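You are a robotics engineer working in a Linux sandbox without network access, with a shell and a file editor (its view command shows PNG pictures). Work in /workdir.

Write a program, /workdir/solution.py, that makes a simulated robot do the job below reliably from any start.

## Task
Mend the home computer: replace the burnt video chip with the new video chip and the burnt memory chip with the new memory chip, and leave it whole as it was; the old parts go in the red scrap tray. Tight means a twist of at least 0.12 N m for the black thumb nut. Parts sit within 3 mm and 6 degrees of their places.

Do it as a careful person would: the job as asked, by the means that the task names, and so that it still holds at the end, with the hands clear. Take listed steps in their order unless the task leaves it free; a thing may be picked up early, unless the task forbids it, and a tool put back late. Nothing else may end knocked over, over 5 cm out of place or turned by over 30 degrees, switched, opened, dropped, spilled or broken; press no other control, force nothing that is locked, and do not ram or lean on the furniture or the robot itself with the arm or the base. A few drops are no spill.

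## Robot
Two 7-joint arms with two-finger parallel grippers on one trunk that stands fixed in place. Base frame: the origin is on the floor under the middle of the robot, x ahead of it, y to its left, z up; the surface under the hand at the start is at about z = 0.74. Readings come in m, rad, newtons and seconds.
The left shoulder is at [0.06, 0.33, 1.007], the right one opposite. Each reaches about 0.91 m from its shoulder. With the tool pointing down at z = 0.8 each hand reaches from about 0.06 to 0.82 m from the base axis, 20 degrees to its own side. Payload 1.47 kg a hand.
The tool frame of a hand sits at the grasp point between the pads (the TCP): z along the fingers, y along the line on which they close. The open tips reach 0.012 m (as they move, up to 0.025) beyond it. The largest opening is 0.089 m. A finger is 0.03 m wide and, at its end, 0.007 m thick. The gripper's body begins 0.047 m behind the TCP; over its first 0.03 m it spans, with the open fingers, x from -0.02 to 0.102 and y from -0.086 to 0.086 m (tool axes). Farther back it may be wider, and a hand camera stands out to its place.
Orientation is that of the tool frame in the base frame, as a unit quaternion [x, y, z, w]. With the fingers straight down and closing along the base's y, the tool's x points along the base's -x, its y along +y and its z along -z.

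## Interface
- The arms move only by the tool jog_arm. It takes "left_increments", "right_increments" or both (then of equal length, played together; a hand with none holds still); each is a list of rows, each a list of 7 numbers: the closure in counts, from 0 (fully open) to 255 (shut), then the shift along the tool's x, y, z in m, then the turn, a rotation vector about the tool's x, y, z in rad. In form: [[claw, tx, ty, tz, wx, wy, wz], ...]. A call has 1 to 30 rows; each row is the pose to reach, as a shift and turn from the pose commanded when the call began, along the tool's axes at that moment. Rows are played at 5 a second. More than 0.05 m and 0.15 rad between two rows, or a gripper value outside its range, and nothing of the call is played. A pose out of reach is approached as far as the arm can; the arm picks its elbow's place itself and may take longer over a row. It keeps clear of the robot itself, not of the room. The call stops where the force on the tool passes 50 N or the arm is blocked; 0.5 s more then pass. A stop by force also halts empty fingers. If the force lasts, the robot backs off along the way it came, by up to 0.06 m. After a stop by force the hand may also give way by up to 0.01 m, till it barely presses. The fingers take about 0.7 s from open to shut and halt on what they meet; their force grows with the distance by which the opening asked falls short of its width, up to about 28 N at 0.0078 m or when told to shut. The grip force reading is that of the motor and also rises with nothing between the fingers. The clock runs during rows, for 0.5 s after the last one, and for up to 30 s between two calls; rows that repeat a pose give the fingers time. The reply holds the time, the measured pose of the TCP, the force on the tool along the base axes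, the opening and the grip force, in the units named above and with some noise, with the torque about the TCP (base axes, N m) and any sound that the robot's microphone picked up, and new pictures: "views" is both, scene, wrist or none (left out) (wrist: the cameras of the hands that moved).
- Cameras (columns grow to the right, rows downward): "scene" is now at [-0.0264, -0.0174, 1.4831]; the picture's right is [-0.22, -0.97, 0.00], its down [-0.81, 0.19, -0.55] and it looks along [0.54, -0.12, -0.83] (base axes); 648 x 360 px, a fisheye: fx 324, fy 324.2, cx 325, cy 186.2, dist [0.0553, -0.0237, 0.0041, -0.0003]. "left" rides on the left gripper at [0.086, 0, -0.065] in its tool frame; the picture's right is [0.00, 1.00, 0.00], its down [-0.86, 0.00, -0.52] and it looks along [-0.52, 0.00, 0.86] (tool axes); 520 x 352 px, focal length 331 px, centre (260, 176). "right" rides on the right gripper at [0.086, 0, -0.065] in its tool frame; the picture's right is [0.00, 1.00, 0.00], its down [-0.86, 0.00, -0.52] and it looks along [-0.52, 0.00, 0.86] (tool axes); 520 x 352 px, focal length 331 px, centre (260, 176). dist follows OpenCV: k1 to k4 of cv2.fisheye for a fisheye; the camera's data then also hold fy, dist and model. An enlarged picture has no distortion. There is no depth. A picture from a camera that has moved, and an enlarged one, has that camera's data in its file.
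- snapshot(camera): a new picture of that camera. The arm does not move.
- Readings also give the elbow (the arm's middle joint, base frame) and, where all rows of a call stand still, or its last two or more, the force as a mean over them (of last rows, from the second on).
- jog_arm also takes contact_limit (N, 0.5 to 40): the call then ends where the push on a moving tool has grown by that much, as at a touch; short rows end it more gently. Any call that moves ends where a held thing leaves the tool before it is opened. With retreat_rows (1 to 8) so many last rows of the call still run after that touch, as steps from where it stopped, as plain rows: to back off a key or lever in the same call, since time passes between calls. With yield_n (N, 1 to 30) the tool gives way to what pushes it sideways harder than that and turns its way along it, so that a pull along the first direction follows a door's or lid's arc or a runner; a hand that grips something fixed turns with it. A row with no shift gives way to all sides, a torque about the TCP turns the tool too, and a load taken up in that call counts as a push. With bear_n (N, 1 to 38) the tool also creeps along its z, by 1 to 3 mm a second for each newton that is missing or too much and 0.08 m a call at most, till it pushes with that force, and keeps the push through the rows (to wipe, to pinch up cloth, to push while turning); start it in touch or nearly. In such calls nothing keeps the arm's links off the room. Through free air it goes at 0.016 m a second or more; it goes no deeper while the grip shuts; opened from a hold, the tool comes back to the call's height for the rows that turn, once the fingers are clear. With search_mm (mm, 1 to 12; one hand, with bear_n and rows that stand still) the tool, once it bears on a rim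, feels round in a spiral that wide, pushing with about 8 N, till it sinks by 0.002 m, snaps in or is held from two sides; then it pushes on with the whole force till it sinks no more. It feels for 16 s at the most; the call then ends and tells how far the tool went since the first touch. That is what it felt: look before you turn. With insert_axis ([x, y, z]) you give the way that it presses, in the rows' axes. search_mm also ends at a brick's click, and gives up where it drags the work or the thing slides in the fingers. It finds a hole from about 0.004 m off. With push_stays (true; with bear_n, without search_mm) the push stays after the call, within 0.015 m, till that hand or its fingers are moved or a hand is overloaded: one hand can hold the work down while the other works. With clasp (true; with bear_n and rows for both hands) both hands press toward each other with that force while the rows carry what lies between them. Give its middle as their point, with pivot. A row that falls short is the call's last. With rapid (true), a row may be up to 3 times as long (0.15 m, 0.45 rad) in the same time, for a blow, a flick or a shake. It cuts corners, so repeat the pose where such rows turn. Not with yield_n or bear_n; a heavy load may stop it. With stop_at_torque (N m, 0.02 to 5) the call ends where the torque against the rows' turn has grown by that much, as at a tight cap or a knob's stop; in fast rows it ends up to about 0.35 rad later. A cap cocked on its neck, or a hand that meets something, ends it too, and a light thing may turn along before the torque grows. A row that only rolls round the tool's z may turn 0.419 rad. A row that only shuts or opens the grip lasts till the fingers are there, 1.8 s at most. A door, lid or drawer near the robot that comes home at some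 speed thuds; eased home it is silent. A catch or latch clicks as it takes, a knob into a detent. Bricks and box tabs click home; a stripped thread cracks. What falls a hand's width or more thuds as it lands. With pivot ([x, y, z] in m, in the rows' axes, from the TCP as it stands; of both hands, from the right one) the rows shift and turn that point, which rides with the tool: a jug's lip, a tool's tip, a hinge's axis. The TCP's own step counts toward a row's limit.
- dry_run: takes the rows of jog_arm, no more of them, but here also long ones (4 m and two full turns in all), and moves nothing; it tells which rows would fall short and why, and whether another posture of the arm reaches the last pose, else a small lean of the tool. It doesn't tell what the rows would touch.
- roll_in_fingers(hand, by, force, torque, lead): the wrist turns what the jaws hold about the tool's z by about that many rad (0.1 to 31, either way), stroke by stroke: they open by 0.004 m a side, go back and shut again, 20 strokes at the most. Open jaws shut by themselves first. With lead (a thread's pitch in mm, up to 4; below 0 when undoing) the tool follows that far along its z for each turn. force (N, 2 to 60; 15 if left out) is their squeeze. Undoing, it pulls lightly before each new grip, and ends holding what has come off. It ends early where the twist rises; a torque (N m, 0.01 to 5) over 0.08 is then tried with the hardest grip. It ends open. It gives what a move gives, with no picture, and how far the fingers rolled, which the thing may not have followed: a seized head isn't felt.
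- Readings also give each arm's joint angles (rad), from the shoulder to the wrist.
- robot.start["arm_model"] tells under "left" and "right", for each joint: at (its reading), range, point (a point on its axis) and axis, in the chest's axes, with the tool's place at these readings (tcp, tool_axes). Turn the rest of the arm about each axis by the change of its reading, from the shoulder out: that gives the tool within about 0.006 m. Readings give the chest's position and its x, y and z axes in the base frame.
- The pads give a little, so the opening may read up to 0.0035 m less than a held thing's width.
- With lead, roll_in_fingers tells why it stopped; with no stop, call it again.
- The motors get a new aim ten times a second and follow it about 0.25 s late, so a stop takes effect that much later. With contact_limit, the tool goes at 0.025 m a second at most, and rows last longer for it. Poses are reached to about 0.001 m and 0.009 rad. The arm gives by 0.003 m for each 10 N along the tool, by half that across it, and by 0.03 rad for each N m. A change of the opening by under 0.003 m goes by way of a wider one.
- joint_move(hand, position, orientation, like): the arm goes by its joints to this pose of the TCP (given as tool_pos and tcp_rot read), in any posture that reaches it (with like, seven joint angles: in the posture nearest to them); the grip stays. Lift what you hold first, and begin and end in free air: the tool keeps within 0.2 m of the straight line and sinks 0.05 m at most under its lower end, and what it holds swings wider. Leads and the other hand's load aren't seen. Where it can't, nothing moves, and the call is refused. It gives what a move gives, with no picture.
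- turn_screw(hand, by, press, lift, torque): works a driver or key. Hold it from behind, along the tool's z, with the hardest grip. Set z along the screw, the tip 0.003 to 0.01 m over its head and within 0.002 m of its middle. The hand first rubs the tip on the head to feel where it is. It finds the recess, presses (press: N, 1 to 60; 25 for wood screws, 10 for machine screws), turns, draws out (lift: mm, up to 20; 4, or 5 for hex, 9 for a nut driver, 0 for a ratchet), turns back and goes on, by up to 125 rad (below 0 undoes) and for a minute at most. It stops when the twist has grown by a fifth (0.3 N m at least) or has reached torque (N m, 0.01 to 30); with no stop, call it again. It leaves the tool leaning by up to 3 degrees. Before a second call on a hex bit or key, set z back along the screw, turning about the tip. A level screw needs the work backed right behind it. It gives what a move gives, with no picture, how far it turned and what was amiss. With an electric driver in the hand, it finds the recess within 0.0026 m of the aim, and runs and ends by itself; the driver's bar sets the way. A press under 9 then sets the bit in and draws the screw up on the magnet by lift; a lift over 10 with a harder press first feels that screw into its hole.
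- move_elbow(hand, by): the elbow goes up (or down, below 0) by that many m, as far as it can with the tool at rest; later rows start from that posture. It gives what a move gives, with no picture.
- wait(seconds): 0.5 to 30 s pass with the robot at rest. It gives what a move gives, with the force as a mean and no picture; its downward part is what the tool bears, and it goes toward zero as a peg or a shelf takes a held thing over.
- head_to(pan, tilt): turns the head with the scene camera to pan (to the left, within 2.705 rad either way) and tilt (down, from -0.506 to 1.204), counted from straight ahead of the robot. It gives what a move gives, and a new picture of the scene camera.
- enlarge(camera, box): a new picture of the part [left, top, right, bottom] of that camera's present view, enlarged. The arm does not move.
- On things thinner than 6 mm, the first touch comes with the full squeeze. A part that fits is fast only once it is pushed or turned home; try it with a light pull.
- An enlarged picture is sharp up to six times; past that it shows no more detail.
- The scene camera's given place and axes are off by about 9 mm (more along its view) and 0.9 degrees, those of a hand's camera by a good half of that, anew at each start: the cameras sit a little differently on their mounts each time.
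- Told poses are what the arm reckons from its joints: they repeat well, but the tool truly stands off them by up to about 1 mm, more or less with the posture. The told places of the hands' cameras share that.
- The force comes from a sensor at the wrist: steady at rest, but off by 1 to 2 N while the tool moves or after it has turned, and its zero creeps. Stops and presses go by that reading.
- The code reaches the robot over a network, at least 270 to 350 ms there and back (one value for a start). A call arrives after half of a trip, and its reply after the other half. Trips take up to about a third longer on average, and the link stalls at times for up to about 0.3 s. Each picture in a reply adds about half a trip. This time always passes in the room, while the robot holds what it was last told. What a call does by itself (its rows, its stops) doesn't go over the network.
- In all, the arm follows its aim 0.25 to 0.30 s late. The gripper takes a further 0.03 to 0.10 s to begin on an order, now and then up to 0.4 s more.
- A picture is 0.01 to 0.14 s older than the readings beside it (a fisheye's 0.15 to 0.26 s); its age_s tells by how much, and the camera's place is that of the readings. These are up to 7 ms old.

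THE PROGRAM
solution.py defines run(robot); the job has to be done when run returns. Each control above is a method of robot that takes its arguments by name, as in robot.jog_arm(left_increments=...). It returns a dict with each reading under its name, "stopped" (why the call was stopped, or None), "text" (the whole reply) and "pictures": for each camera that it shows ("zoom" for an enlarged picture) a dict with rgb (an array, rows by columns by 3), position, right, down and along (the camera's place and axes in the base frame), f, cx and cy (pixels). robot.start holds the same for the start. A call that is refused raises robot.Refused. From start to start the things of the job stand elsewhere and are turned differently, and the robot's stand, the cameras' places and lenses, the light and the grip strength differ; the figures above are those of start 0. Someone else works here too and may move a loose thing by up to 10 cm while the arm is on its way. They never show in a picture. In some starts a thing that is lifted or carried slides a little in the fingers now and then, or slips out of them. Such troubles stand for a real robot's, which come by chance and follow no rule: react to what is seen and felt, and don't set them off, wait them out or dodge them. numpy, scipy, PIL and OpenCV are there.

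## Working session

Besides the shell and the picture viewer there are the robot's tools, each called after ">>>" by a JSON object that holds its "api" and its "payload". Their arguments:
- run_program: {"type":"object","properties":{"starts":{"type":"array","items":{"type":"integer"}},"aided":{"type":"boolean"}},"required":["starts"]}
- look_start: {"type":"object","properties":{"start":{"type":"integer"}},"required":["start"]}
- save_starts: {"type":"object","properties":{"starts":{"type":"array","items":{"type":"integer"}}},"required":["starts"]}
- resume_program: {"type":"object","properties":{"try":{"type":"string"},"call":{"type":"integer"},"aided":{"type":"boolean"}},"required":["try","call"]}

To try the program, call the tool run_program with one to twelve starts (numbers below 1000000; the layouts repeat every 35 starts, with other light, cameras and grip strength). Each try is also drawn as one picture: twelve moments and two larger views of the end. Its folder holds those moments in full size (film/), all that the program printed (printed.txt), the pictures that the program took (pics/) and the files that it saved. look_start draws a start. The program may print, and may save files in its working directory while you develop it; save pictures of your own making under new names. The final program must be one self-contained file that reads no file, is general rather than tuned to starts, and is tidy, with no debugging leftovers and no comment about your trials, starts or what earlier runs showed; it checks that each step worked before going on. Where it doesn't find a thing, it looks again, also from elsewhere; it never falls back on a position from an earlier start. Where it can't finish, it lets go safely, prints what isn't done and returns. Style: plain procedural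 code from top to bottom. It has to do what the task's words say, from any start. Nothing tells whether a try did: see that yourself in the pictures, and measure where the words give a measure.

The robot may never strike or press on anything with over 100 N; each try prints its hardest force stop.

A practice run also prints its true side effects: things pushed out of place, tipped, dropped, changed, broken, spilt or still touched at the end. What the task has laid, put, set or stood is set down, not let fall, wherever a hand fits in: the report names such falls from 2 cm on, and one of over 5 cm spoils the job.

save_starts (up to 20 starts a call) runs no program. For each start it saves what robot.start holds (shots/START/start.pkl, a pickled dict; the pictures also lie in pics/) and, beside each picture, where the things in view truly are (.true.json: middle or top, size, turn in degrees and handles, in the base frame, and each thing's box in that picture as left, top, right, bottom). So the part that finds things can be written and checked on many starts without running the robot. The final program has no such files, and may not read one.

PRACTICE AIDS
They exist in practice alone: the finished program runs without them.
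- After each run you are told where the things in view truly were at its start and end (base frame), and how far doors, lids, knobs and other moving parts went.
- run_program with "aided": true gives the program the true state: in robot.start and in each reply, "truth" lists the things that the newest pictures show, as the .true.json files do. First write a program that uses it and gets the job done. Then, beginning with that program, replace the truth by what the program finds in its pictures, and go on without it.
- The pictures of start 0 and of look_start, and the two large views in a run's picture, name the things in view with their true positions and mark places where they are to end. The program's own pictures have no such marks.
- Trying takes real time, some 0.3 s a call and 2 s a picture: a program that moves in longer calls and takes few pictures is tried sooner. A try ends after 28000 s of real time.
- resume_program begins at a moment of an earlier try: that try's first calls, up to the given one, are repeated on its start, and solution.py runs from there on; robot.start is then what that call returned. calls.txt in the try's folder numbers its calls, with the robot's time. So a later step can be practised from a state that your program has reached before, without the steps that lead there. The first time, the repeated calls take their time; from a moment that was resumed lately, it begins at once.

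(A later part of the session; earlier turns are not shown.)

>>> {"api": "resume_program", "payload": {"try": "023_start135", "call": 270, "aided": true}}

```text
start 135: the program ran to its end; ended at 601 s after 25 calls; force stops 0; side effects: none; picture: runs/028_start135/film.png
truly, at the start (base frame, m): tin shield middle [0.615, 0.068, 0.777], turned -90.0 degrees; new video chip middle [0.573, 0.237, 0.745], turned -82.0 degrees; new memory chip middle [0.637, 0.278, 0.745], turned -158.0 degrees; sound chip middle [0.577, -0.046, 0.758], turned -90.0 degrees; system chip middle [0.613, -0.046, 0.758], turned -90.0 degrees; black thumb nut middle [0.663, 0.13, 0.791], turned -90.0 degrees; black thumb nut middle [0.663, 0.006, 0.791], turned -90.0 degrees; black thumb nut middle [0.567, 0.006, 0.791], turned -90.0 degrees; scrap top [0.79, -0.035, 0.744], turned -90.0 degrees; control panel middle [0.64, -0.235, 0.753], turned 0.0 degrees; panel rest middle [0.64, -0.235, 0.746], turned 0.0 degrees; yellow cloth middle [0.613, 0.605, 0.76], its own corners [[0.509, 0.648, 0.75], [0.552, 0.566, 0.741], [0.666, 0.516, 0.741], [0.635, 0.672, 0.742]], 23% lying open; chip pad middle [0.79, 0.105, 0.744], turned -90.0 degrees
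truly, at the end (base frame, m): tin shield middle [0.404, -0.095, 0.764], turned -90.0 degrees; new video chip middle [0.651, 0.072, 0.759], turned -90.0 degrees; processor chip middle [0.616, 0.072, 0.758], turned -90.0 degrees; new memory chip middle [0.637, 0.278, 0.745], turned -158.0 degrees; heat sink middle [0.457, 0.131, 0.749], turned -90.0 degrees; clock board middle [0.58, 0.074, 0.769], turned -90.0 degrees; black thumb nut middle [0.708, 0.249, 0.748], turned -101.0 degrees; black thumb nut middle [0.47, 0.006, 0.748], turned -61.0 degrees; scrap top [0.79, -0.035, 0.744], turned -90.0 degrees; chip pad middle [0.79, 0.105, 0.744], turned -90.0 degrees; red scrap tray middle [0.79, -0.035, 0.751], turned -90.0 degrees; arcade stick case middle [0.615, -0.48, 0.771], turned -90.0 degrees; control panel middle [0.64, -0.235, 0.753], turned 0.0 degrees; panel rest middle [0.64, -0.235, 0.746], turned 0.0 degrees; thumb nut middle [0.775, -0.59, 0.748], turned 90.0 degrees; thumb nut middle [0.775, -0.535, 0.748], turned 90.0 degrees
low a turn about the tool's z of: [2.269, -4.712]
bear 10 2 574.9 [0.6511, 0.0718, 0.7836] [-2.9, 1.1, 9.4] left joints allow a turn about the tool's z of: [2.269, -4.712]
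bear 15 8 577.3 [0.6512, 0.0717, 0.7835] [-5.8, 1.4, 15.4] left joints allow a turn about the tool's z of: [2.269, -4.712]
up 578.4 [0.6512, 0.0717, 0.7835] [-5.0, 0.9, 13.8] left joints allow a turn about the tool's z of: [2.269, -4.712]
up 579.5 [0.6511, 0.0717, 0.7836] [-4.2, 0.7, 12.1] left joints allow a turn about the tool's z of: [2.269, -4.712]
up 580.6 [0.6512, 0.0717, 0.7835] [-5.3, 0.7, 11.4] left joints allow a turn about the tool's z of: [2.269, -4.712]
up 581.7 [0.6511, 0.0717, 0.7836] [-2.4, 0.0, 9.0] left joints allow a turn about the tool's z of: [2.269, -4.712]
up 582.7 [0.6511, 0.0717, 0.7836] [-2.8, 0.2, 9.0] left joints allow a turn about the tool's z of: [2.269, -4.712]
bear 8 584.6 [0.6512, 0.0717, 0.7836] [-3.6, 0.1, 8.3] left joints allow a turn about the tool's z of: [2.269, -4.712]
up 585.7 [0.651, 0.0718, 0.7837] [-0.9, -0.3, 5.9] left joints allow a turn about the tool's z of: [2.269, -4.712]
up 586.8 [0.6511, 0.0718, 0.7837] [-2.1, 0.7, 5.5] left joints allow a turn about the tool's z of: [2.269, -4.712]
up 587.9 [0.6511, 0.0718, 0.7837] [-2.2, 0.8, 5.6] left joints allow a turn about the tool's z of: [2.269, -4.712]
up 589.0 [0.6511, 0.0718, 0.7837] [-1.3, 0.4, 4.1] left joints allow a turn about the tool's z of: [2.269, -4.712]
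up 590.2 [0.6511, 0.0719, 0.7838] [-0.7, 0.2, 2.6] left joints allow a turn about the tool's z of: [2.269, -4.712]
bear 10 592.0 [0.6512, 0.0717, 0.7836] [-4.8, 1.2, 10.1] left joints allow a turn about the tool's z of: [2.269, -4.712]
up 593.1 [0.651, 0.0717, 0.7836] [-2.0, -0.1, 7.7] left joints allow a turn about the tool's z of: [2.269, -4.712]
up 594.2 [0.651, 0.0718, 0.7836] [-2.0, 0.1, 7.6] left joints allow a turn about the tool's z of: [2.269, -4.712]
up 595.4 [0.6511, 0.0718, 0.7836] [-2.6, 0.0, 6.7] left joints allow a turn about the tool's z of: [2.269, -4.712]
up 596.5 [0.6511, 0.0718, 0.7837] [-2.1, -0.3, 5.4] left joints allow a turn about the tool's z of: [2.269, -4.712]
up 597.6 [0.6511, 0.0718, 0.7838] [-1.7, 0.6, 4.1] left joints allow a turn about the tool's z of: [2.269, -4.712]
bear 10 599.5 [0.6511, 0.0717, 0.7836] [-3.3, 1.4, 9.6] left joints allow a turn about the tool's z of: [2.269, -4.712]
open 601.2 [0.6512, 0.0719, 0.7829] [-0.1, 0.3, 0.4] left joints allow a turn about the tool's z of: [2.269, -4.712]
```

```bash
cd /workdir && sed -E "s/left joints allow a turn about the tool's z of: \[[^]]*\]//" runs/028_start135/printed.txt | cut -c1-160
```

```text
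start 565.8 [0.651, 0.0721, 0.7843] [0.0, 0.1, 0.9]  | stopped in row 1 (left hand): the force on the tool changed by as much as was asked; the commanded pose n
bear 3 5 567.7 [0.651, 0.072, 0.784] [-1.3, 0.3, 3.3] 
bear 5 5 569.7 [0.6511, 0.0719, 0.7839] [-2.1, 0.6, 5.5] 
bear 7 5 571.6 [0.6512, 0.0721, 0.7836] [-4.1, 1.4, 8.6] 
bear 10 5 573.5 [0.6511, 0.0719, 0.7836] [-2.9, 1.0, 9.6] 
bear 10 2 574.9 [0.6511, 0.0718, 0.7836] [-2.9, 1.1, 9.4] 
bear 15 8 577.3 [0.6512, 0.0717, 0.7835] [-5.8, 1.4, 15.4] 
up 578.4 [0.6512, 0.0717, 0.7835] [-5.0, 0.9, 13.8] 
up 579.5 [0.6511, 0.0717, 0.7836] [-4.2, 0.7, 12.1] 
up 580.6 [0.6512, 0.0717, 0.7835] [-5.3, 0.7, 11.4] 
up 581.7 [0.6511, 0.0717, 0.7836] [-2.4, 0.0, 9.0] 
up 582.7 [0.6511, 0.0717, 0.7836] [-2.8, 0.2, 9.0] 
bear 8 584.6 [0.6512, 0.0717, 0.7836] [-3.6, 0.1, 8.3] 
up 585.7 [0.651, 0.0718, 0.7837] [-0.9, -0.3, 5.9] 
up 586.8 [0.6511, 0.0718, 0.7837] [-2.1, 0.7, 5.5] 
up 587.9 [0.6511, 0.0718, 0.7837] [-2.2, 0.8, 5.6] 
up 589.0 [0.6511, 0.0718, 0.7837] [-1.3, 0.4, 4.1] 
up 590.2 [0.6511, 0.0719, 0.7838] [-0.7, 0.2, 2.6] 
bear 10 592.0 [0.6512, 0.0717, 0.7836] [-4.8, 1.2, 10.1] 
up 593.1 [0.651, 0.0717, 0.7836] [-2.0, -0.1, 7.7] 
up 594.2 [0.651, 0.0718, 0.7836] [-2.0, 0.1, 7.6] 
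up 595.4 [0.6511, 0.0718, 0.7836] [-2.6, 0.0, 6.7] 
up 596.5 [0.6511, 0.0718, 0.7837] [-2.1, -0.3, 5.4] 
up 597.6 [0.6511, 0.0718, 0.7838] [-1.7, 0.6, 4.1] 
bear 10 599.5 [0.6511, 0.0717, 0.7836] [-3.3, 1.4, 9.6] 
open 601.2 [0.6512, 0.0719, 0.7829] [-0.1, 0.3, 0.4] 
```

```bash
cd /workdir && ls && cat build.sh && wc -l src/*.py && cat src/e_handling.py
```

```text
alltruth.py
bench.py
build.sh
dev_tail.py
dv.py
ed.py
lg.sh
lib0.py
mont.py
mv.sh
pics
rect.py
runs
shots
snaps.py
solution.py
src
start0
t1.py
t2.py
t3.py
t4.py
t5.py
tab.py
tmp
verify.py
x_deep.py
x_drop.py
x_dry.py
x_sheet.py
x_slip.py
x_torque.py
x_tumble.py
#!/bin/bash
# build.sh [final | extra dev file]
cd /workdir
cat src/*.py > tmp/core.py
if [ "$1" = final ]; then cp tmp/core.py solution.py; else cat tmp/core.py dev_tail.py $1 > solution.py; fi
python3 -c "import ast;ast.parse(open('solution.py').read())" && wc -l solution.py
  280 src/a_models.py
  276 src/b_robot.py
  381 src/c_vision.py
  325 src/d_finding.py
  506 src/e_handling.py
 1768 total
# ---------------------------------------------------------------- taking and setting down

LEANS = np.arange(-30, 61, 6) * DEG  # away from the camera, whose housing is in the way
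PLAY = 10 * MM  # by how much the fingers stand wider than a part before and after they hold it


def proper_grips(name):
    """The tool poses, in the part's frame, with which the part goes into its seat."""
    thing = THINGS[name]
    place = thing["hold"].mean(axis=0) * [1, 1, 0] + UP * (thing["tips"] + tip_reach(np.ptp(thing["hold"][:, 1])))
    return [pointing(place, yaw) for yaw in np.arange(0, 360, 45 if name in STUDS else 180) * DEG]


def plumb_strain(hand, pose):
    """The strain of a pose from which the tool may hardly lean, even when a little higher."""
    reached = in_reach(hand, moved(pose, UP * 0.015))
    return strain(hand, reached) + 10 * angle_between(reached, pose) if angle_between(reached, pose) < 4.2 * DEG else np.inf


def onward_strain(hand, name):
    """How awkward for this hand the place is at which the part is to end."""
    if name.startswith("burnt"):
        return 8 * max(-spare_reach(hand, pointing(THINGS["scrap tray"]["pose"][:3, 3], 0)), 0)
    return plumb_strain(hand, pointing(seat_of(name)[:3, 3] + UP * 0.03, usual_yaw(hand)))


def plan_proper_grip(name):
    """(hand, tool pose, width) to take the part as it goes into its seat; None if it can't be."""
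    thing, heights = THINGS[name], height_map(2 * MM, name)
    width = np.ptp(thing["hold"][:, 1])
    points = hand_points(width + PLAY)
    plans = []
    for hand, grip in itertools.product(SIDE, proper_grips(name)):
        tool, at_seat = thing["pose"] @ grip, seat_of(name) @ grip
        if name in STUDS:
            at_seat = pointing(at_seat[:3, 3], usual_yaw(hand))
        cost = plumb_strain(hand, tool)
        if name.startswith("burnt"):
            cost += onward_strain(hand, name)
        else:
            cost += plumb_strain(hand, at_seat) + 0.1 * angle_between(tool, at_seat)
        if cost < np.inf and tilt_of(thing["pose"]) < DEG and clearance(heights, tool, points) > MM:
            plans.append((cost, hand, in_reach(hand, tool), width))
    return min(plans, key=first)[1:] if plans else None


def righting(name, grip):
    """The tool's roll and lean at which a part held with this grip is as upright as it can be.

    Toward its camera the tool can lean only till the palm comes down as low as the part.
    """
    x, y, z = grip[:3, 2]
    roll, lean = np.clip(-np.arcsin(np.clip(y, -1, 1)), -0.5, 0.5), np.clip(np.arctan2(x, -z), -1, LEANS[-1])
    while lean < LEANS[0]:
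        upward = leaned((0, 0, 0), 0, roll, lean)[2, :3]
        if (PALM @ upward).min() > (placed(grip, THINGS[name]["bounds"]) @ upward).min():
            break
        lean += 4 * DEG
    return roll, lean


def grip_directions(name, body):
    """Ways to close on a box of a part, as (cost, axis of the part, tool pose with the TCP at its middle).

    A way costs more where it is askew, above all to a thin box, or leaves the part tumbled or on end.
    """
    pose, sizes = THINGS[name]["pose"], np.ptp(body, axis=0)
    middle = placed(pose, body.mean(axis=0))
    for axis, sign, twist in itertools.product(range(3), (1, -1), np.array([0, -10, 10, -30, 30]) * DEG):
        across = sign * pose[:3, axis]
        slope = np.arcsin(np.clip(across[2], -1, 1))
        if abs(slope) > 45 * DEG or sizes[axis] + PLAY > FULL_OPENING:
            continue
        for roll, lean in itertools.product(np.array([0, -8, 8, -16, 16, -28, 28]) * DEG, LEANS):
            tool = leaned(middle, np.arctan2(across[1], across[0]) + np.pi / 2 + twist, roll - slope, lean)
            grip = between(tool, pose)
            stance = leaned(middle, 0, *righting(name, grip)) @ grip
            askew = (abs(twist) + abs(roll)) * max(2, 0.03 / sizes[axis])
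            tumbled = (4 * tilt_of(stance) + 2 * abs(stance[2, 0])) * ("burnt" not in name)
            yield askew + tumbled + 0.1 * (axis != 1), axis, tool


def easiest_grip(name, body, failed):
    """(cost, plan) of the easiest firm grip on a box of the part that is unlike the failed ones."""
    pose = THINGS[name]["pose"]
    with_part, without_part = height_map(2 * MM), height_map(2 * MM, name)
    sizes, solid = np.ptp(body, axis=0), lattice(body, MM)
    height = np.ptp(placed(pose, solid)[:, 2])
    hands = [(hand_points(size + PLAY), hand_points(size)) for size in sizes]
    pads = [lattice(box(-15, 15, 0, 0, -20, 0), 2 * MM) + UP * tip_reach(size) for size in sizes]
    faces = [[placed(pose, solid[solid[:, axis] == end]) for end in set(body[:, axis])] for axis in range(3)]
    onward = {hand: onward_strain(hand, name) if name.startswith("burnt") else 0 for hand in SIDE}
    plans = []
    for cost, axis, tool in grip_directions(name, body):
        lows = pads[axis] @ tool[2, :3]
        tool = tool @ frame(-pads[axis][lows < lows.min() + sizes.min()].mean(axis=0))
        cost += sum(np.exp(-3 * angle_between(between(pose, tool), old)) for old in failed)
        for hand in SIDE:
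            effort, sideways = cost + strain(hand, tool) + onward[hand], np.cross(UP, tool[:3, 1])
            plans += [(effort + 25 * abs(aside), hand, axis, moved(tool, sideways * aside))
                      for aside in np.array([0, -6, 6, -12, 12, -18, 18]) * MM if effort < np.inf]
    best = (np.inf, None)
    for cost, hand, axis, tool in sorted(plans, key=first):
        if cost > best[0]:
            break
        rise = UP - tool[2, 1] * tool[:3, 1]
        tool = moved(tool, -rise * height / 2)
        for _ in range(3):
            room = min(clearance(with_part, tool, hands[axis][0]), clearance(without_part, tool, hands[axis][1]))
            tool = moved(tool, rise / rise[2] * max(MM - room, 0))
        touching = [placed(np.linalg.inv(tool), face) for face in faces[axis]]
        area = min(((abs(face[:, 0]) < FINGER_HALF_WIDTH) & (face[:, 2] < tip_reach(sizes[axis]))).sum()
                   for face in touching) * MM ** 2
        firmness = area / min(*np.delete(sizes, axis), 0.018) ** 2
        if room > 0 and firmness > 0.35 and spare_reach(hand, tool) > 0:
            best = min(best, (cost + 3 * max(0.8 - firmness, 0), (hand, tool, sizes[axis])), key=first)
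    return best


def plan_any_grip(name, failed):
    """(hand, tool pose, width) to take the part by its hold or as a whole, to move it elsewhere."""
    thing = THINGS[name]
    bodies = [thing["hold"]] + [thing["bounds"]] * (not np.allclose(thing["hold"], thing["bounds"]))
    _, plan = min((easiest_grip(name, body, failed) for body in bodies), key=first)
    if plan is None:
        thing["sure"] = False
        raise Setback(f"no grip reaches the {name}")
    return plan


def locate_with_neighbours(robot, name):
    """Measure where a loose part is, and the tray and the pad if they may be in the way."""
    locate(robot, name)
    for other in ("scrap tray", "chip pad"):
        near = THINGS[other]
        if not near["sure"] and near["pose"] is not None and apart(near["pose"], THINGS[name]["pose"]) < 0.12:
            pose = examine(robot, other, near["pose"])
            near.update(pose=near["pose"] if pose is None else pose, sure=True)
            locate(robot, name)


def take(robot, name, failed):
    """Close the fingers on a part and lift it a little; failed holds the grips tried in vain."""
    thing = THINGS[name]
    if failed or not thing["seated"]:
        locate_with_neighbours(robot, name)
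        thing["seated"] &= bool(apart(thing["pose"], seat_of(name)) < 3 * MM)
    if thing["seated"]:
        thing["pose"] = seat_of(name)
    proper = plan_proper_grip(name) if thing["seated"] or len(failed) % 3 < 2 else None
    hand, tool, width = proper or plan_any_grip(name, failed)
    if proper and name in STUDS:
        thing["pose"] = frame(thing["pose"][:3, 3], UP * yaw_and_lean(tool)[0])
    failed.append(between(thing["pose"], tool))
    travel(robot, hand, moved(tool, UP * 0.02), width + PLAY)
    if not glide(robot, hand, tool, contact_limit=5):
        settle(robot, hand, tool)
    elif tool_of(hand)[2, 3] < tool[2, 3] + 2 * MM:
        glide(robot, hand, moved(tool_of(hand), UP * 0.5 * MM))
    else:
        raise Setback(f"the fingers met something on their way to the {name}")
    grip = between(tool_of(hand), thing["pose"])
    set_opening(robot, hand, 0.0)
    if abs(READING[hand + "_opening"] - width) > (min(4 * MM, 0.6 * width) if proper else 0.6 * width):
        set_opening(robot, hand, width + PLAY)
        raise Setback(f"the fingers missed the {name}")
    HELD.update(hand=hand, name=name, grip=grip, width=width, proper=bool(proper))
    if thing["seated"] and name in STUDS:
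        unscrew(robot, hand)
    if glide(robot, hand, in_reach(hand, at_height(AIM[hand], tool[2, 3] + 0.016)), contact_limit=20):
        release(robot)
        thing["seated"] = True
        raise Setback(f"the {name} does not come free")
    thing["seated"] = False
    failed.clear()


def release(robot):
    """Open the fingers and draw them up off the part."""
    hand, name = HELD["hand"], HELD["name"]
    THINGS[name].update(pose=levelled(tool_of(hand) @ HELD["grip"], 50 * DEG), sure=HELD["proper"])
    HELD.clear()
    set_opening(robot, hand, min(READING[hand + "_opening"] + PLAY + 2 * MM, FULL_OPENING))
    glide(robot, hand, in_reach(hand, moved(AIM[hand], UP * 0.03)))


def resting_tool(tool, place):
    """The tool pose, turned like tool, at which the held part rests with its middle over place."""
    shapes, part = THINGS[HELD["name"]]["shapes"], tool @ HELD["grip"]
    return moved(tool, place - (*middle_of(shapes, part)[:2], placed(part, corners_of(shapes))[:, 2].min()))


def set_down(robot, tool):
    """Lower the held part to about this tool pose, till it is felt to rest, and let go."""
    hand, name = HELD["hand"], HELD["name"]
    travel(robot, hand, moved(tool, UP * 0.055))
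    if spare_reach(hand, moved(tool, UP * 0.055)) < 0:
        glide(robot, hand, in_reach(hand, moved(tool, UP * 0.02)))
    for _ in range(3):
        touched = glide(robot, hand, moved(tool, -UP * 0.018), contact_limit=3.5)
        if touched and tool_of(hand)[2, 3] < tool[2, 3] + (3 if HELD["proper"] else 6) * MM:
            break
    if not touched or tool_of(hand)[2, 3] > tool[2, 3] + 0.012:
        raise Setback(f"the {name} did not come to rest where it should")
    release(robot)
    pose, corners = THINGS[name]["pose"], corners_of(THINGS[name]["shapes"])
    THINGS[name]["pose"] = moved(pose, -UP * clearance(height_map(0, name), pose, corners))


def free_places(name):
    """Bare places on the bench with room for the part and the fingers, nearest its seat first."""
    bare = BENCH["bare"] & (height_map(0) < BENCH_Z + MM)
    room = cv2.distanceTransform(bare, cv2.DIST_L2, 5) * MAP_CELL
    places = lattice(box(-300, 300, -400, 400, 0, 0), 0.015) + at_height(seat_of(name), BENCH_Z)[:3, 3]
    columns, rows = cells(places).T
    places = places[room[rows, columns] > max(THINGS[name]["radius"] + 0.012, 0.045)]
    return sorted(places, key=lambda place: apart(frame(place), seat_of(name)))


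def plan_free_place():
    """The tool pose that stands the held part where it is easy to take to its seat."""
    hand, name = HELD["hand"], HELD["name"]
    seat, heights = seat_of(name), height_map(6 * MM)
    least = min(onward_strain(side, name) for side in SIDE)
    fitters = [side for side in SIDE if onward_strain(side, name) <= least + 0.5]
    points = hand_points(READING[hand + "_opening"] + PLAY)
    best = (np.inf, None)
    for place in free_places(name):
        distance = 5 * apart(frame(place), seat)
        if distance < best[0] and any(0.05 < spare_reach(side, pointing(place, 0)) < 0.38 for side in fitters):
            for yaw in ALL_ROUND[::2]:
                tool = resting_tool(leaned(place, yaw, *righting(name, HELD["grip"])), place)
                tool = moved(tool, UP * max(BENCH_Z - placed(tool, points)[:, 2].min(), 0))
                askew = abs(wrapped(yaw_of(tool @ HELD["grip"]) - yaw_of(seat))) * (name not in STUDS)
                cost = distance + strain(hand, tool) - (np.pi - tilt_of(tool)) + 0.3 * askew
                if cost < best[0] and clearance(heights, tool, points) > -MM:
                    best = (cost, tool)
    if best[1] is None:
        raise Setback(f"there is no free place for the {name}")
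    return best[1]


def put_aside(robot):
    """Stand the held part on a free place; a place at which that fails isn't tried again."""
    tool = plan_free_place()
    cell = cells((tool @ HELD["grip"])[None, :3, 3])[0]
    try:
        set_down(robot, tool)
    except Setback:
        cv2.circle(BENCH["bare"], cell.tolist(), 10, 0, -1)
        raise


def plan_tray_place():
    """The tool pose that lays the held chip in the tray, tipped as little as reach allows.

    The fingers, or at worst the chip, may come down on the chip that is already there.
    """
    hand, tray, heights = HELD["hand"], THINGS["scrap tray"]["pose"], height_map(6 * MM)
    chip = placed(HELD["grip"], lattice(THINGS[HELD["name"]]["bounds"], 8 * MM))
    points = np.vstack([hand_points(READING[hand + "_opening"] + PLAY + 2 * MM), chip])
    plans = []
    for yaw, lean in itertools.product(ALL_ROUND, np.arange(-42, 57, 7) * DEG):
        over_origin = resting_tool(leaned((0, 0, 0), yaw, 0, lean), np.zeros(3))
        effort = abs((over_origin @ HELD["grip"])[2, 0]) + 0.1 * abs(wrapped(yaw - yaw_and_lean(AIM[hand])[0]))
        for place in lattice(box(-36, 36, -18, 18, TRAY_FLOOR, TRAY_FLOOR), 0.0095):
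            tool = moved(over_origin, placed(tray, place))
            if spare_reach(hand, moved(tool, UP * 0.01)) > 0:
                plans.append((effort + strain(hand, tool) + 2 * np.hypot(abs(place[0]) - 0.024, place[1]), tool))
    best = (np.inf, None)
    for cost, tool in sorted(plans, key=first):
        if cost < best[0]:
            columns, rows = cells(placed(tool, chip)).T
            under = heights[rows, columns].max() - tray[2, 3] - TRAY_FLOOR * MM
            lift = max(-clearance(heights, tool, points), 0)
            if max(under, lift) < 0.012:
                best = min(best, (cost + 150 * under + 60 * lift, moved(tool, UP * lift)), key=first)
    if best[1] is None:
        raise Setback("there is no place within reach in the scrap tray")
    return best[1]


def in_tray(name):
    place = between(THINGS["scrap tray"]["pose"], THINGS[name]["pose"])[:3, 3]
    return (abs(place) < THINGS["scrap tray"]["bounds"].max(axis=0) - 6 * MM).all()


# ---------------------------------------------------------------- fitting parts

THREAD_PITCH, THREAD_LENGTH = 0.8 * MM, 4.8 * MM
TIGHT = 0.15  # N m


def inspect_grip(robot):
    """Measure how the part sits in the fingers; tells whether it can be fitted like that."""
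    hand, name = HELD["hand"], HELD["name"]
    shapes, doubt = THINGS[name]["shapes"], SLID_DOWN if name in STUDS else GRIPPED
    view = look(robot, hand, name, tool_of(hand) @ HELD["grip"], 0.012)
    poses = [refine([view], shapes, moved(view["tool"] @ HELD["grip"], -UP * slide * MM), doubt)
             for slide in (0, -2, 2, 4, 6, 8)]
    scores = [quality(view, shapes, pose) - 0.01 * count for count, pose in enumerate(poses)]
    if max(scores) < THINGS[name]["enough"]:
        return False
    HELD["grip"] = between(view["tool"], poses[np.argmax(scores)])
    return HELD["grip"][2, 2] < -np.cos(5 * DEG)


def insert(robot):
    """Bring the held part into its seat, or a nut onto its stud; tells whether it went in."""
    hand, name = HELD["hand"], HELD["name"]
    seat, entry = seat_of(name), THINGS[name]["entry"]
    home = THREAD_LENGTH if name in STUDS else 0.0
    if name in STUDS:
        seat = moved(seat, turn=UP * (usual_yaw(hand) - yaw_of(seat @ np.linalg.inv(HELD["grip"]))))

    def over_seat(shift):
        tool = in_reach(hand, moved(seat, shift) @ np.linalg.inv(HELD["grip"]))
        return moved(tool, (moved(seat, shift) - tool @ HELD["grip"])[:3, 3])

    travel(robot, hand, over_seat(UP * (entry + 0.012)))
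    ring = [(0, 0, 0)] + [1.3 * MM * np.array([np.cos(a), np.sin(a), 0])
                          for a in np.array([90, 270, 30, 210, 150, 330]) * DEG]
    for count, shift in enumerate(ring):
        if count in (0, 3) and not inspect_grip(robot):
            return False
        above = over_seat(shift + UP * (entry + 3 * MM))
        glide(robot, hand, above)
        settle(robot, hand, above)
        SOUNDS.clear()
        for force in (4, 6):
            glide(robot, hand, moved(above, -UP * (entry + 7 * MM - home)), contact_limit=force)
            height = (tool_of(hand) @ HELD["grip"] - seat)[2, 3]
            if height < home + 1.5 * MM or any("snap" in sound for sound in SOUNDS):
                return True
        glide(robot, hand, above)
    return False


def roll(robot, hand, wrist, lead=0.0, regrip=False, **options):
    """Roll the tool till its last joint is at wrist, following a thread of that lead.

    With regrip the fingers let go for the roll and shut again after it.
    """
    angle = wrist_of(hand) - wrist
    opening = READING[hand + "_opening"] + PLAY if regrip else 0.0
    rows = [(opening, UP * lead * turn / (2 * np.pi), UP * turn)
            for turn in np.linspace(0, angle, int(abs(angle) / 0.415) + 2)]
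    return jog(robot, hand, rows + [(0.0, *rows[-1][1:])] if regrip else rows[1:], **options)


def unscrew(robot, hand):
    """Turn the held nut stroke by stroke till a light pull lifts it."""
    turned = 0.0
    for stroke in range(14):
        if stroke:
            roll(robot, hand, -WRIST_RANGE, regrip=True)
        turned += WRIST_RANGE - wrist_of(hand)
        roll(robot, hand, WRIST_RANGE, THREAD_PITCH * (stroke < 8))
        if turned / (2 * np.pi) * THREAD_PITCH > THREAD_LENGTH:
            on_stud = AIM[hand]
            glide(robot, hand, moved(on_stud, UP * 5 * MM), contact_limit=5)
            if tool_of(hand)[2, 3] > on_stud[2, 3] + 3 * MM:
                return
            glide(robot, hand, on_stud)


def tighten(robot, hand):
    """Turn the held nut on till the fingers slip over its knurls; gives the twist that it bears.

    After a stop the wrist swings back and slackens the nut, so these last turns have none.
    """
    roll(robot, hand, 1.5, regrip=True)
    roll(robot, hand, -0.5)
    twists = [roll(robot, hand, wrist_of(hand) - 0.1)[hand + "_moment"][2] for _ in range(8)]
    return np.percentile(twists, 80)


def screw_on(robot):
    """Turn the held nut down its stud till it is tight, and let go."""
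    hand, name = HELD["hand"], HELD["name"]
    grip = proper_grips(name)[0]
    centred = in_reach(hand, pointing((seat_of(name) @ grip)[:3, 3] + UP * THREAD_LENGTH, usual_yaw(hand)))
    set_opening(robot, hand, READING[hand + "_opening"] + PLAY)
    settle(robot, hand, centred)
    set_opening(robot, hand, 0.0)
    HELD["grip"] = np.linalg.inv(grip)
    glide(robot, hand, moved(centred, -UP * MM))
    for stroke in range(14):
        reply = roll(robot, hand, -WRIST_RANGE, THREAD_PITCH * (stroke < 7), stop_at_torque=TIGHT)
        if reply["stopped"] and tighten(robot, hand) > TIGHT:
            release(robot)
            return
        roll(robot, hand, WRIST_RANGE, regrip=True)
    release(robot)
    raise Setback(f"the {name} does not get tight")


# ---------------------------------------------------------------- the job

def take_off(robot, name, failed):
    """Take a part off the computer and stand it on the bench."""
    take(robot, name, failed)
    put_aside(robot)
    if name == "shield":
        SURVEYS.append(survey(robot)[0])


def scrap(robot, name, failed):
    """Pull a burnt chip and lay it in the scrap tray; one that fell in there may stay if it can't be taken."""
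    tray = THINGS["scrap tray"]
    if not tray["sure"]:
        locate(robot, "scrap tray")
    try:
        take(robot, name, failed)
    except Setback:
        if not in_tray(name):
            raise
    if HELD:
        locate(robot, "scrap tray")
        set_down(robot, plan_tray_place())
    THINGS[name]["sure"] = False
    locate(robot, name)
    if not in_tray(name):
        raise Setback(f"the {name} is not in the tray")


def fit(robot, name, failed):
    """Take a part, by way of a free place if it lies awkwardly, and make it fast in its seat."""
    thing = THINGS[name]
    take(robot, name, failed)
    for _ in range(3):
        if not HELD["proper"]:
            put_aside(robot)
            take(robot, name, failed)
    if not (HELD["proper"] and insert(robot)):
        raise Setback(f"the {name} needs a better grip")
    if name in STUDS:
        screw_on(robot)
    else:
        release(robot)
    thing.update(pose=seat_of(name), sure=True, seated=True)
    error = between(seat_of(name), locate(robot, name))
    if np.linalg.norm(error[:3, 3]) > 2 * MM or angle_between(error, frame()) > 4 * DEG and name not in STUDS:
        thing["seated"] = name in STUDS and apart(error, frame()) < 3 * MM
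        raise Setback(f"the {name} does not sit right")


def let_go(robot):
    """Get rid of a held part safely: on a free place, or else on whatever is under it."""
    try:
        if HELD:
            put_aside(robot)
    except Setback as setback:
        print("Setback:", setback)
        if HELD:
            feel_down(robot, HELD["hand"], 0.12, 4)
            release(robot)


def attempt(robot, step, *arguments):
    """Do a step, again after each setback; tells whether it got done."""
    for _ in range(8):
        try:
            let_go(robot)
            step(robot, *arguments)
            return True
        except (Setback, robot.Refused) as setback:
            print("Setback:", setback)
    return False


def wake_up(robot):
    for table in (READING, SOUNDS, HELD, SURVEYS):
        table.clear()
    note(robot.start)
    list_things()
    BENCH["places"] = map_points(MAP_REACH, MAP_CELL) + MAP_MIDDLE
    BENCH["heights"] = np.float32(BENCH["places"][..., 2])
    for camera in (*SIDE, "scene"):
        BIAS[camera], LENS[camera] = np.zeros(3), np.zeros(7)
    for hand in SIDE:
        joint = robot.start["arm_model"][hand]["point"][0]
        SHOULDER[hand] = READING["chest position"] + np.array(joint) @ READING["chest axes"]
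        AIM[hand], OPENING[hand] = tool_of(hand), FULL_OPENING
        FIRST_VIEW[hand] = view_from(robot.start["pictures"][hand], hand)


def run(robot):
    wake_up(robot)
    steps = [(take_off, name) for name in (*STUDS, "shield")]
    for kind, cover in (("video", "heat sink"), ("memory", "clock board")):
        steps += [(take_off, cover), (scrap, f"burnt {kind} chip"), (fit, f"new {kind} chip"), (fit, cover)]
    steps += [(fit, name) for name in ("shield", *STUDS)]
    for step, name in list(steps) if attempt(robot, get_bearings) else ():
        if attempt(robot, step, name, []):
            steps.remove((step, name))
        elif THINGS[name]["seated"] or (step is fit and name not in STUDS):
            break
    for hand in SIDE:
        attempt(robot, rest, hand)
    for step, name in steps:
        print("Not done:", step.__name__.replace("_", " "), "the", name)
    if not steps:
        print("Both chips are replaced and the computer is shut again.")
```

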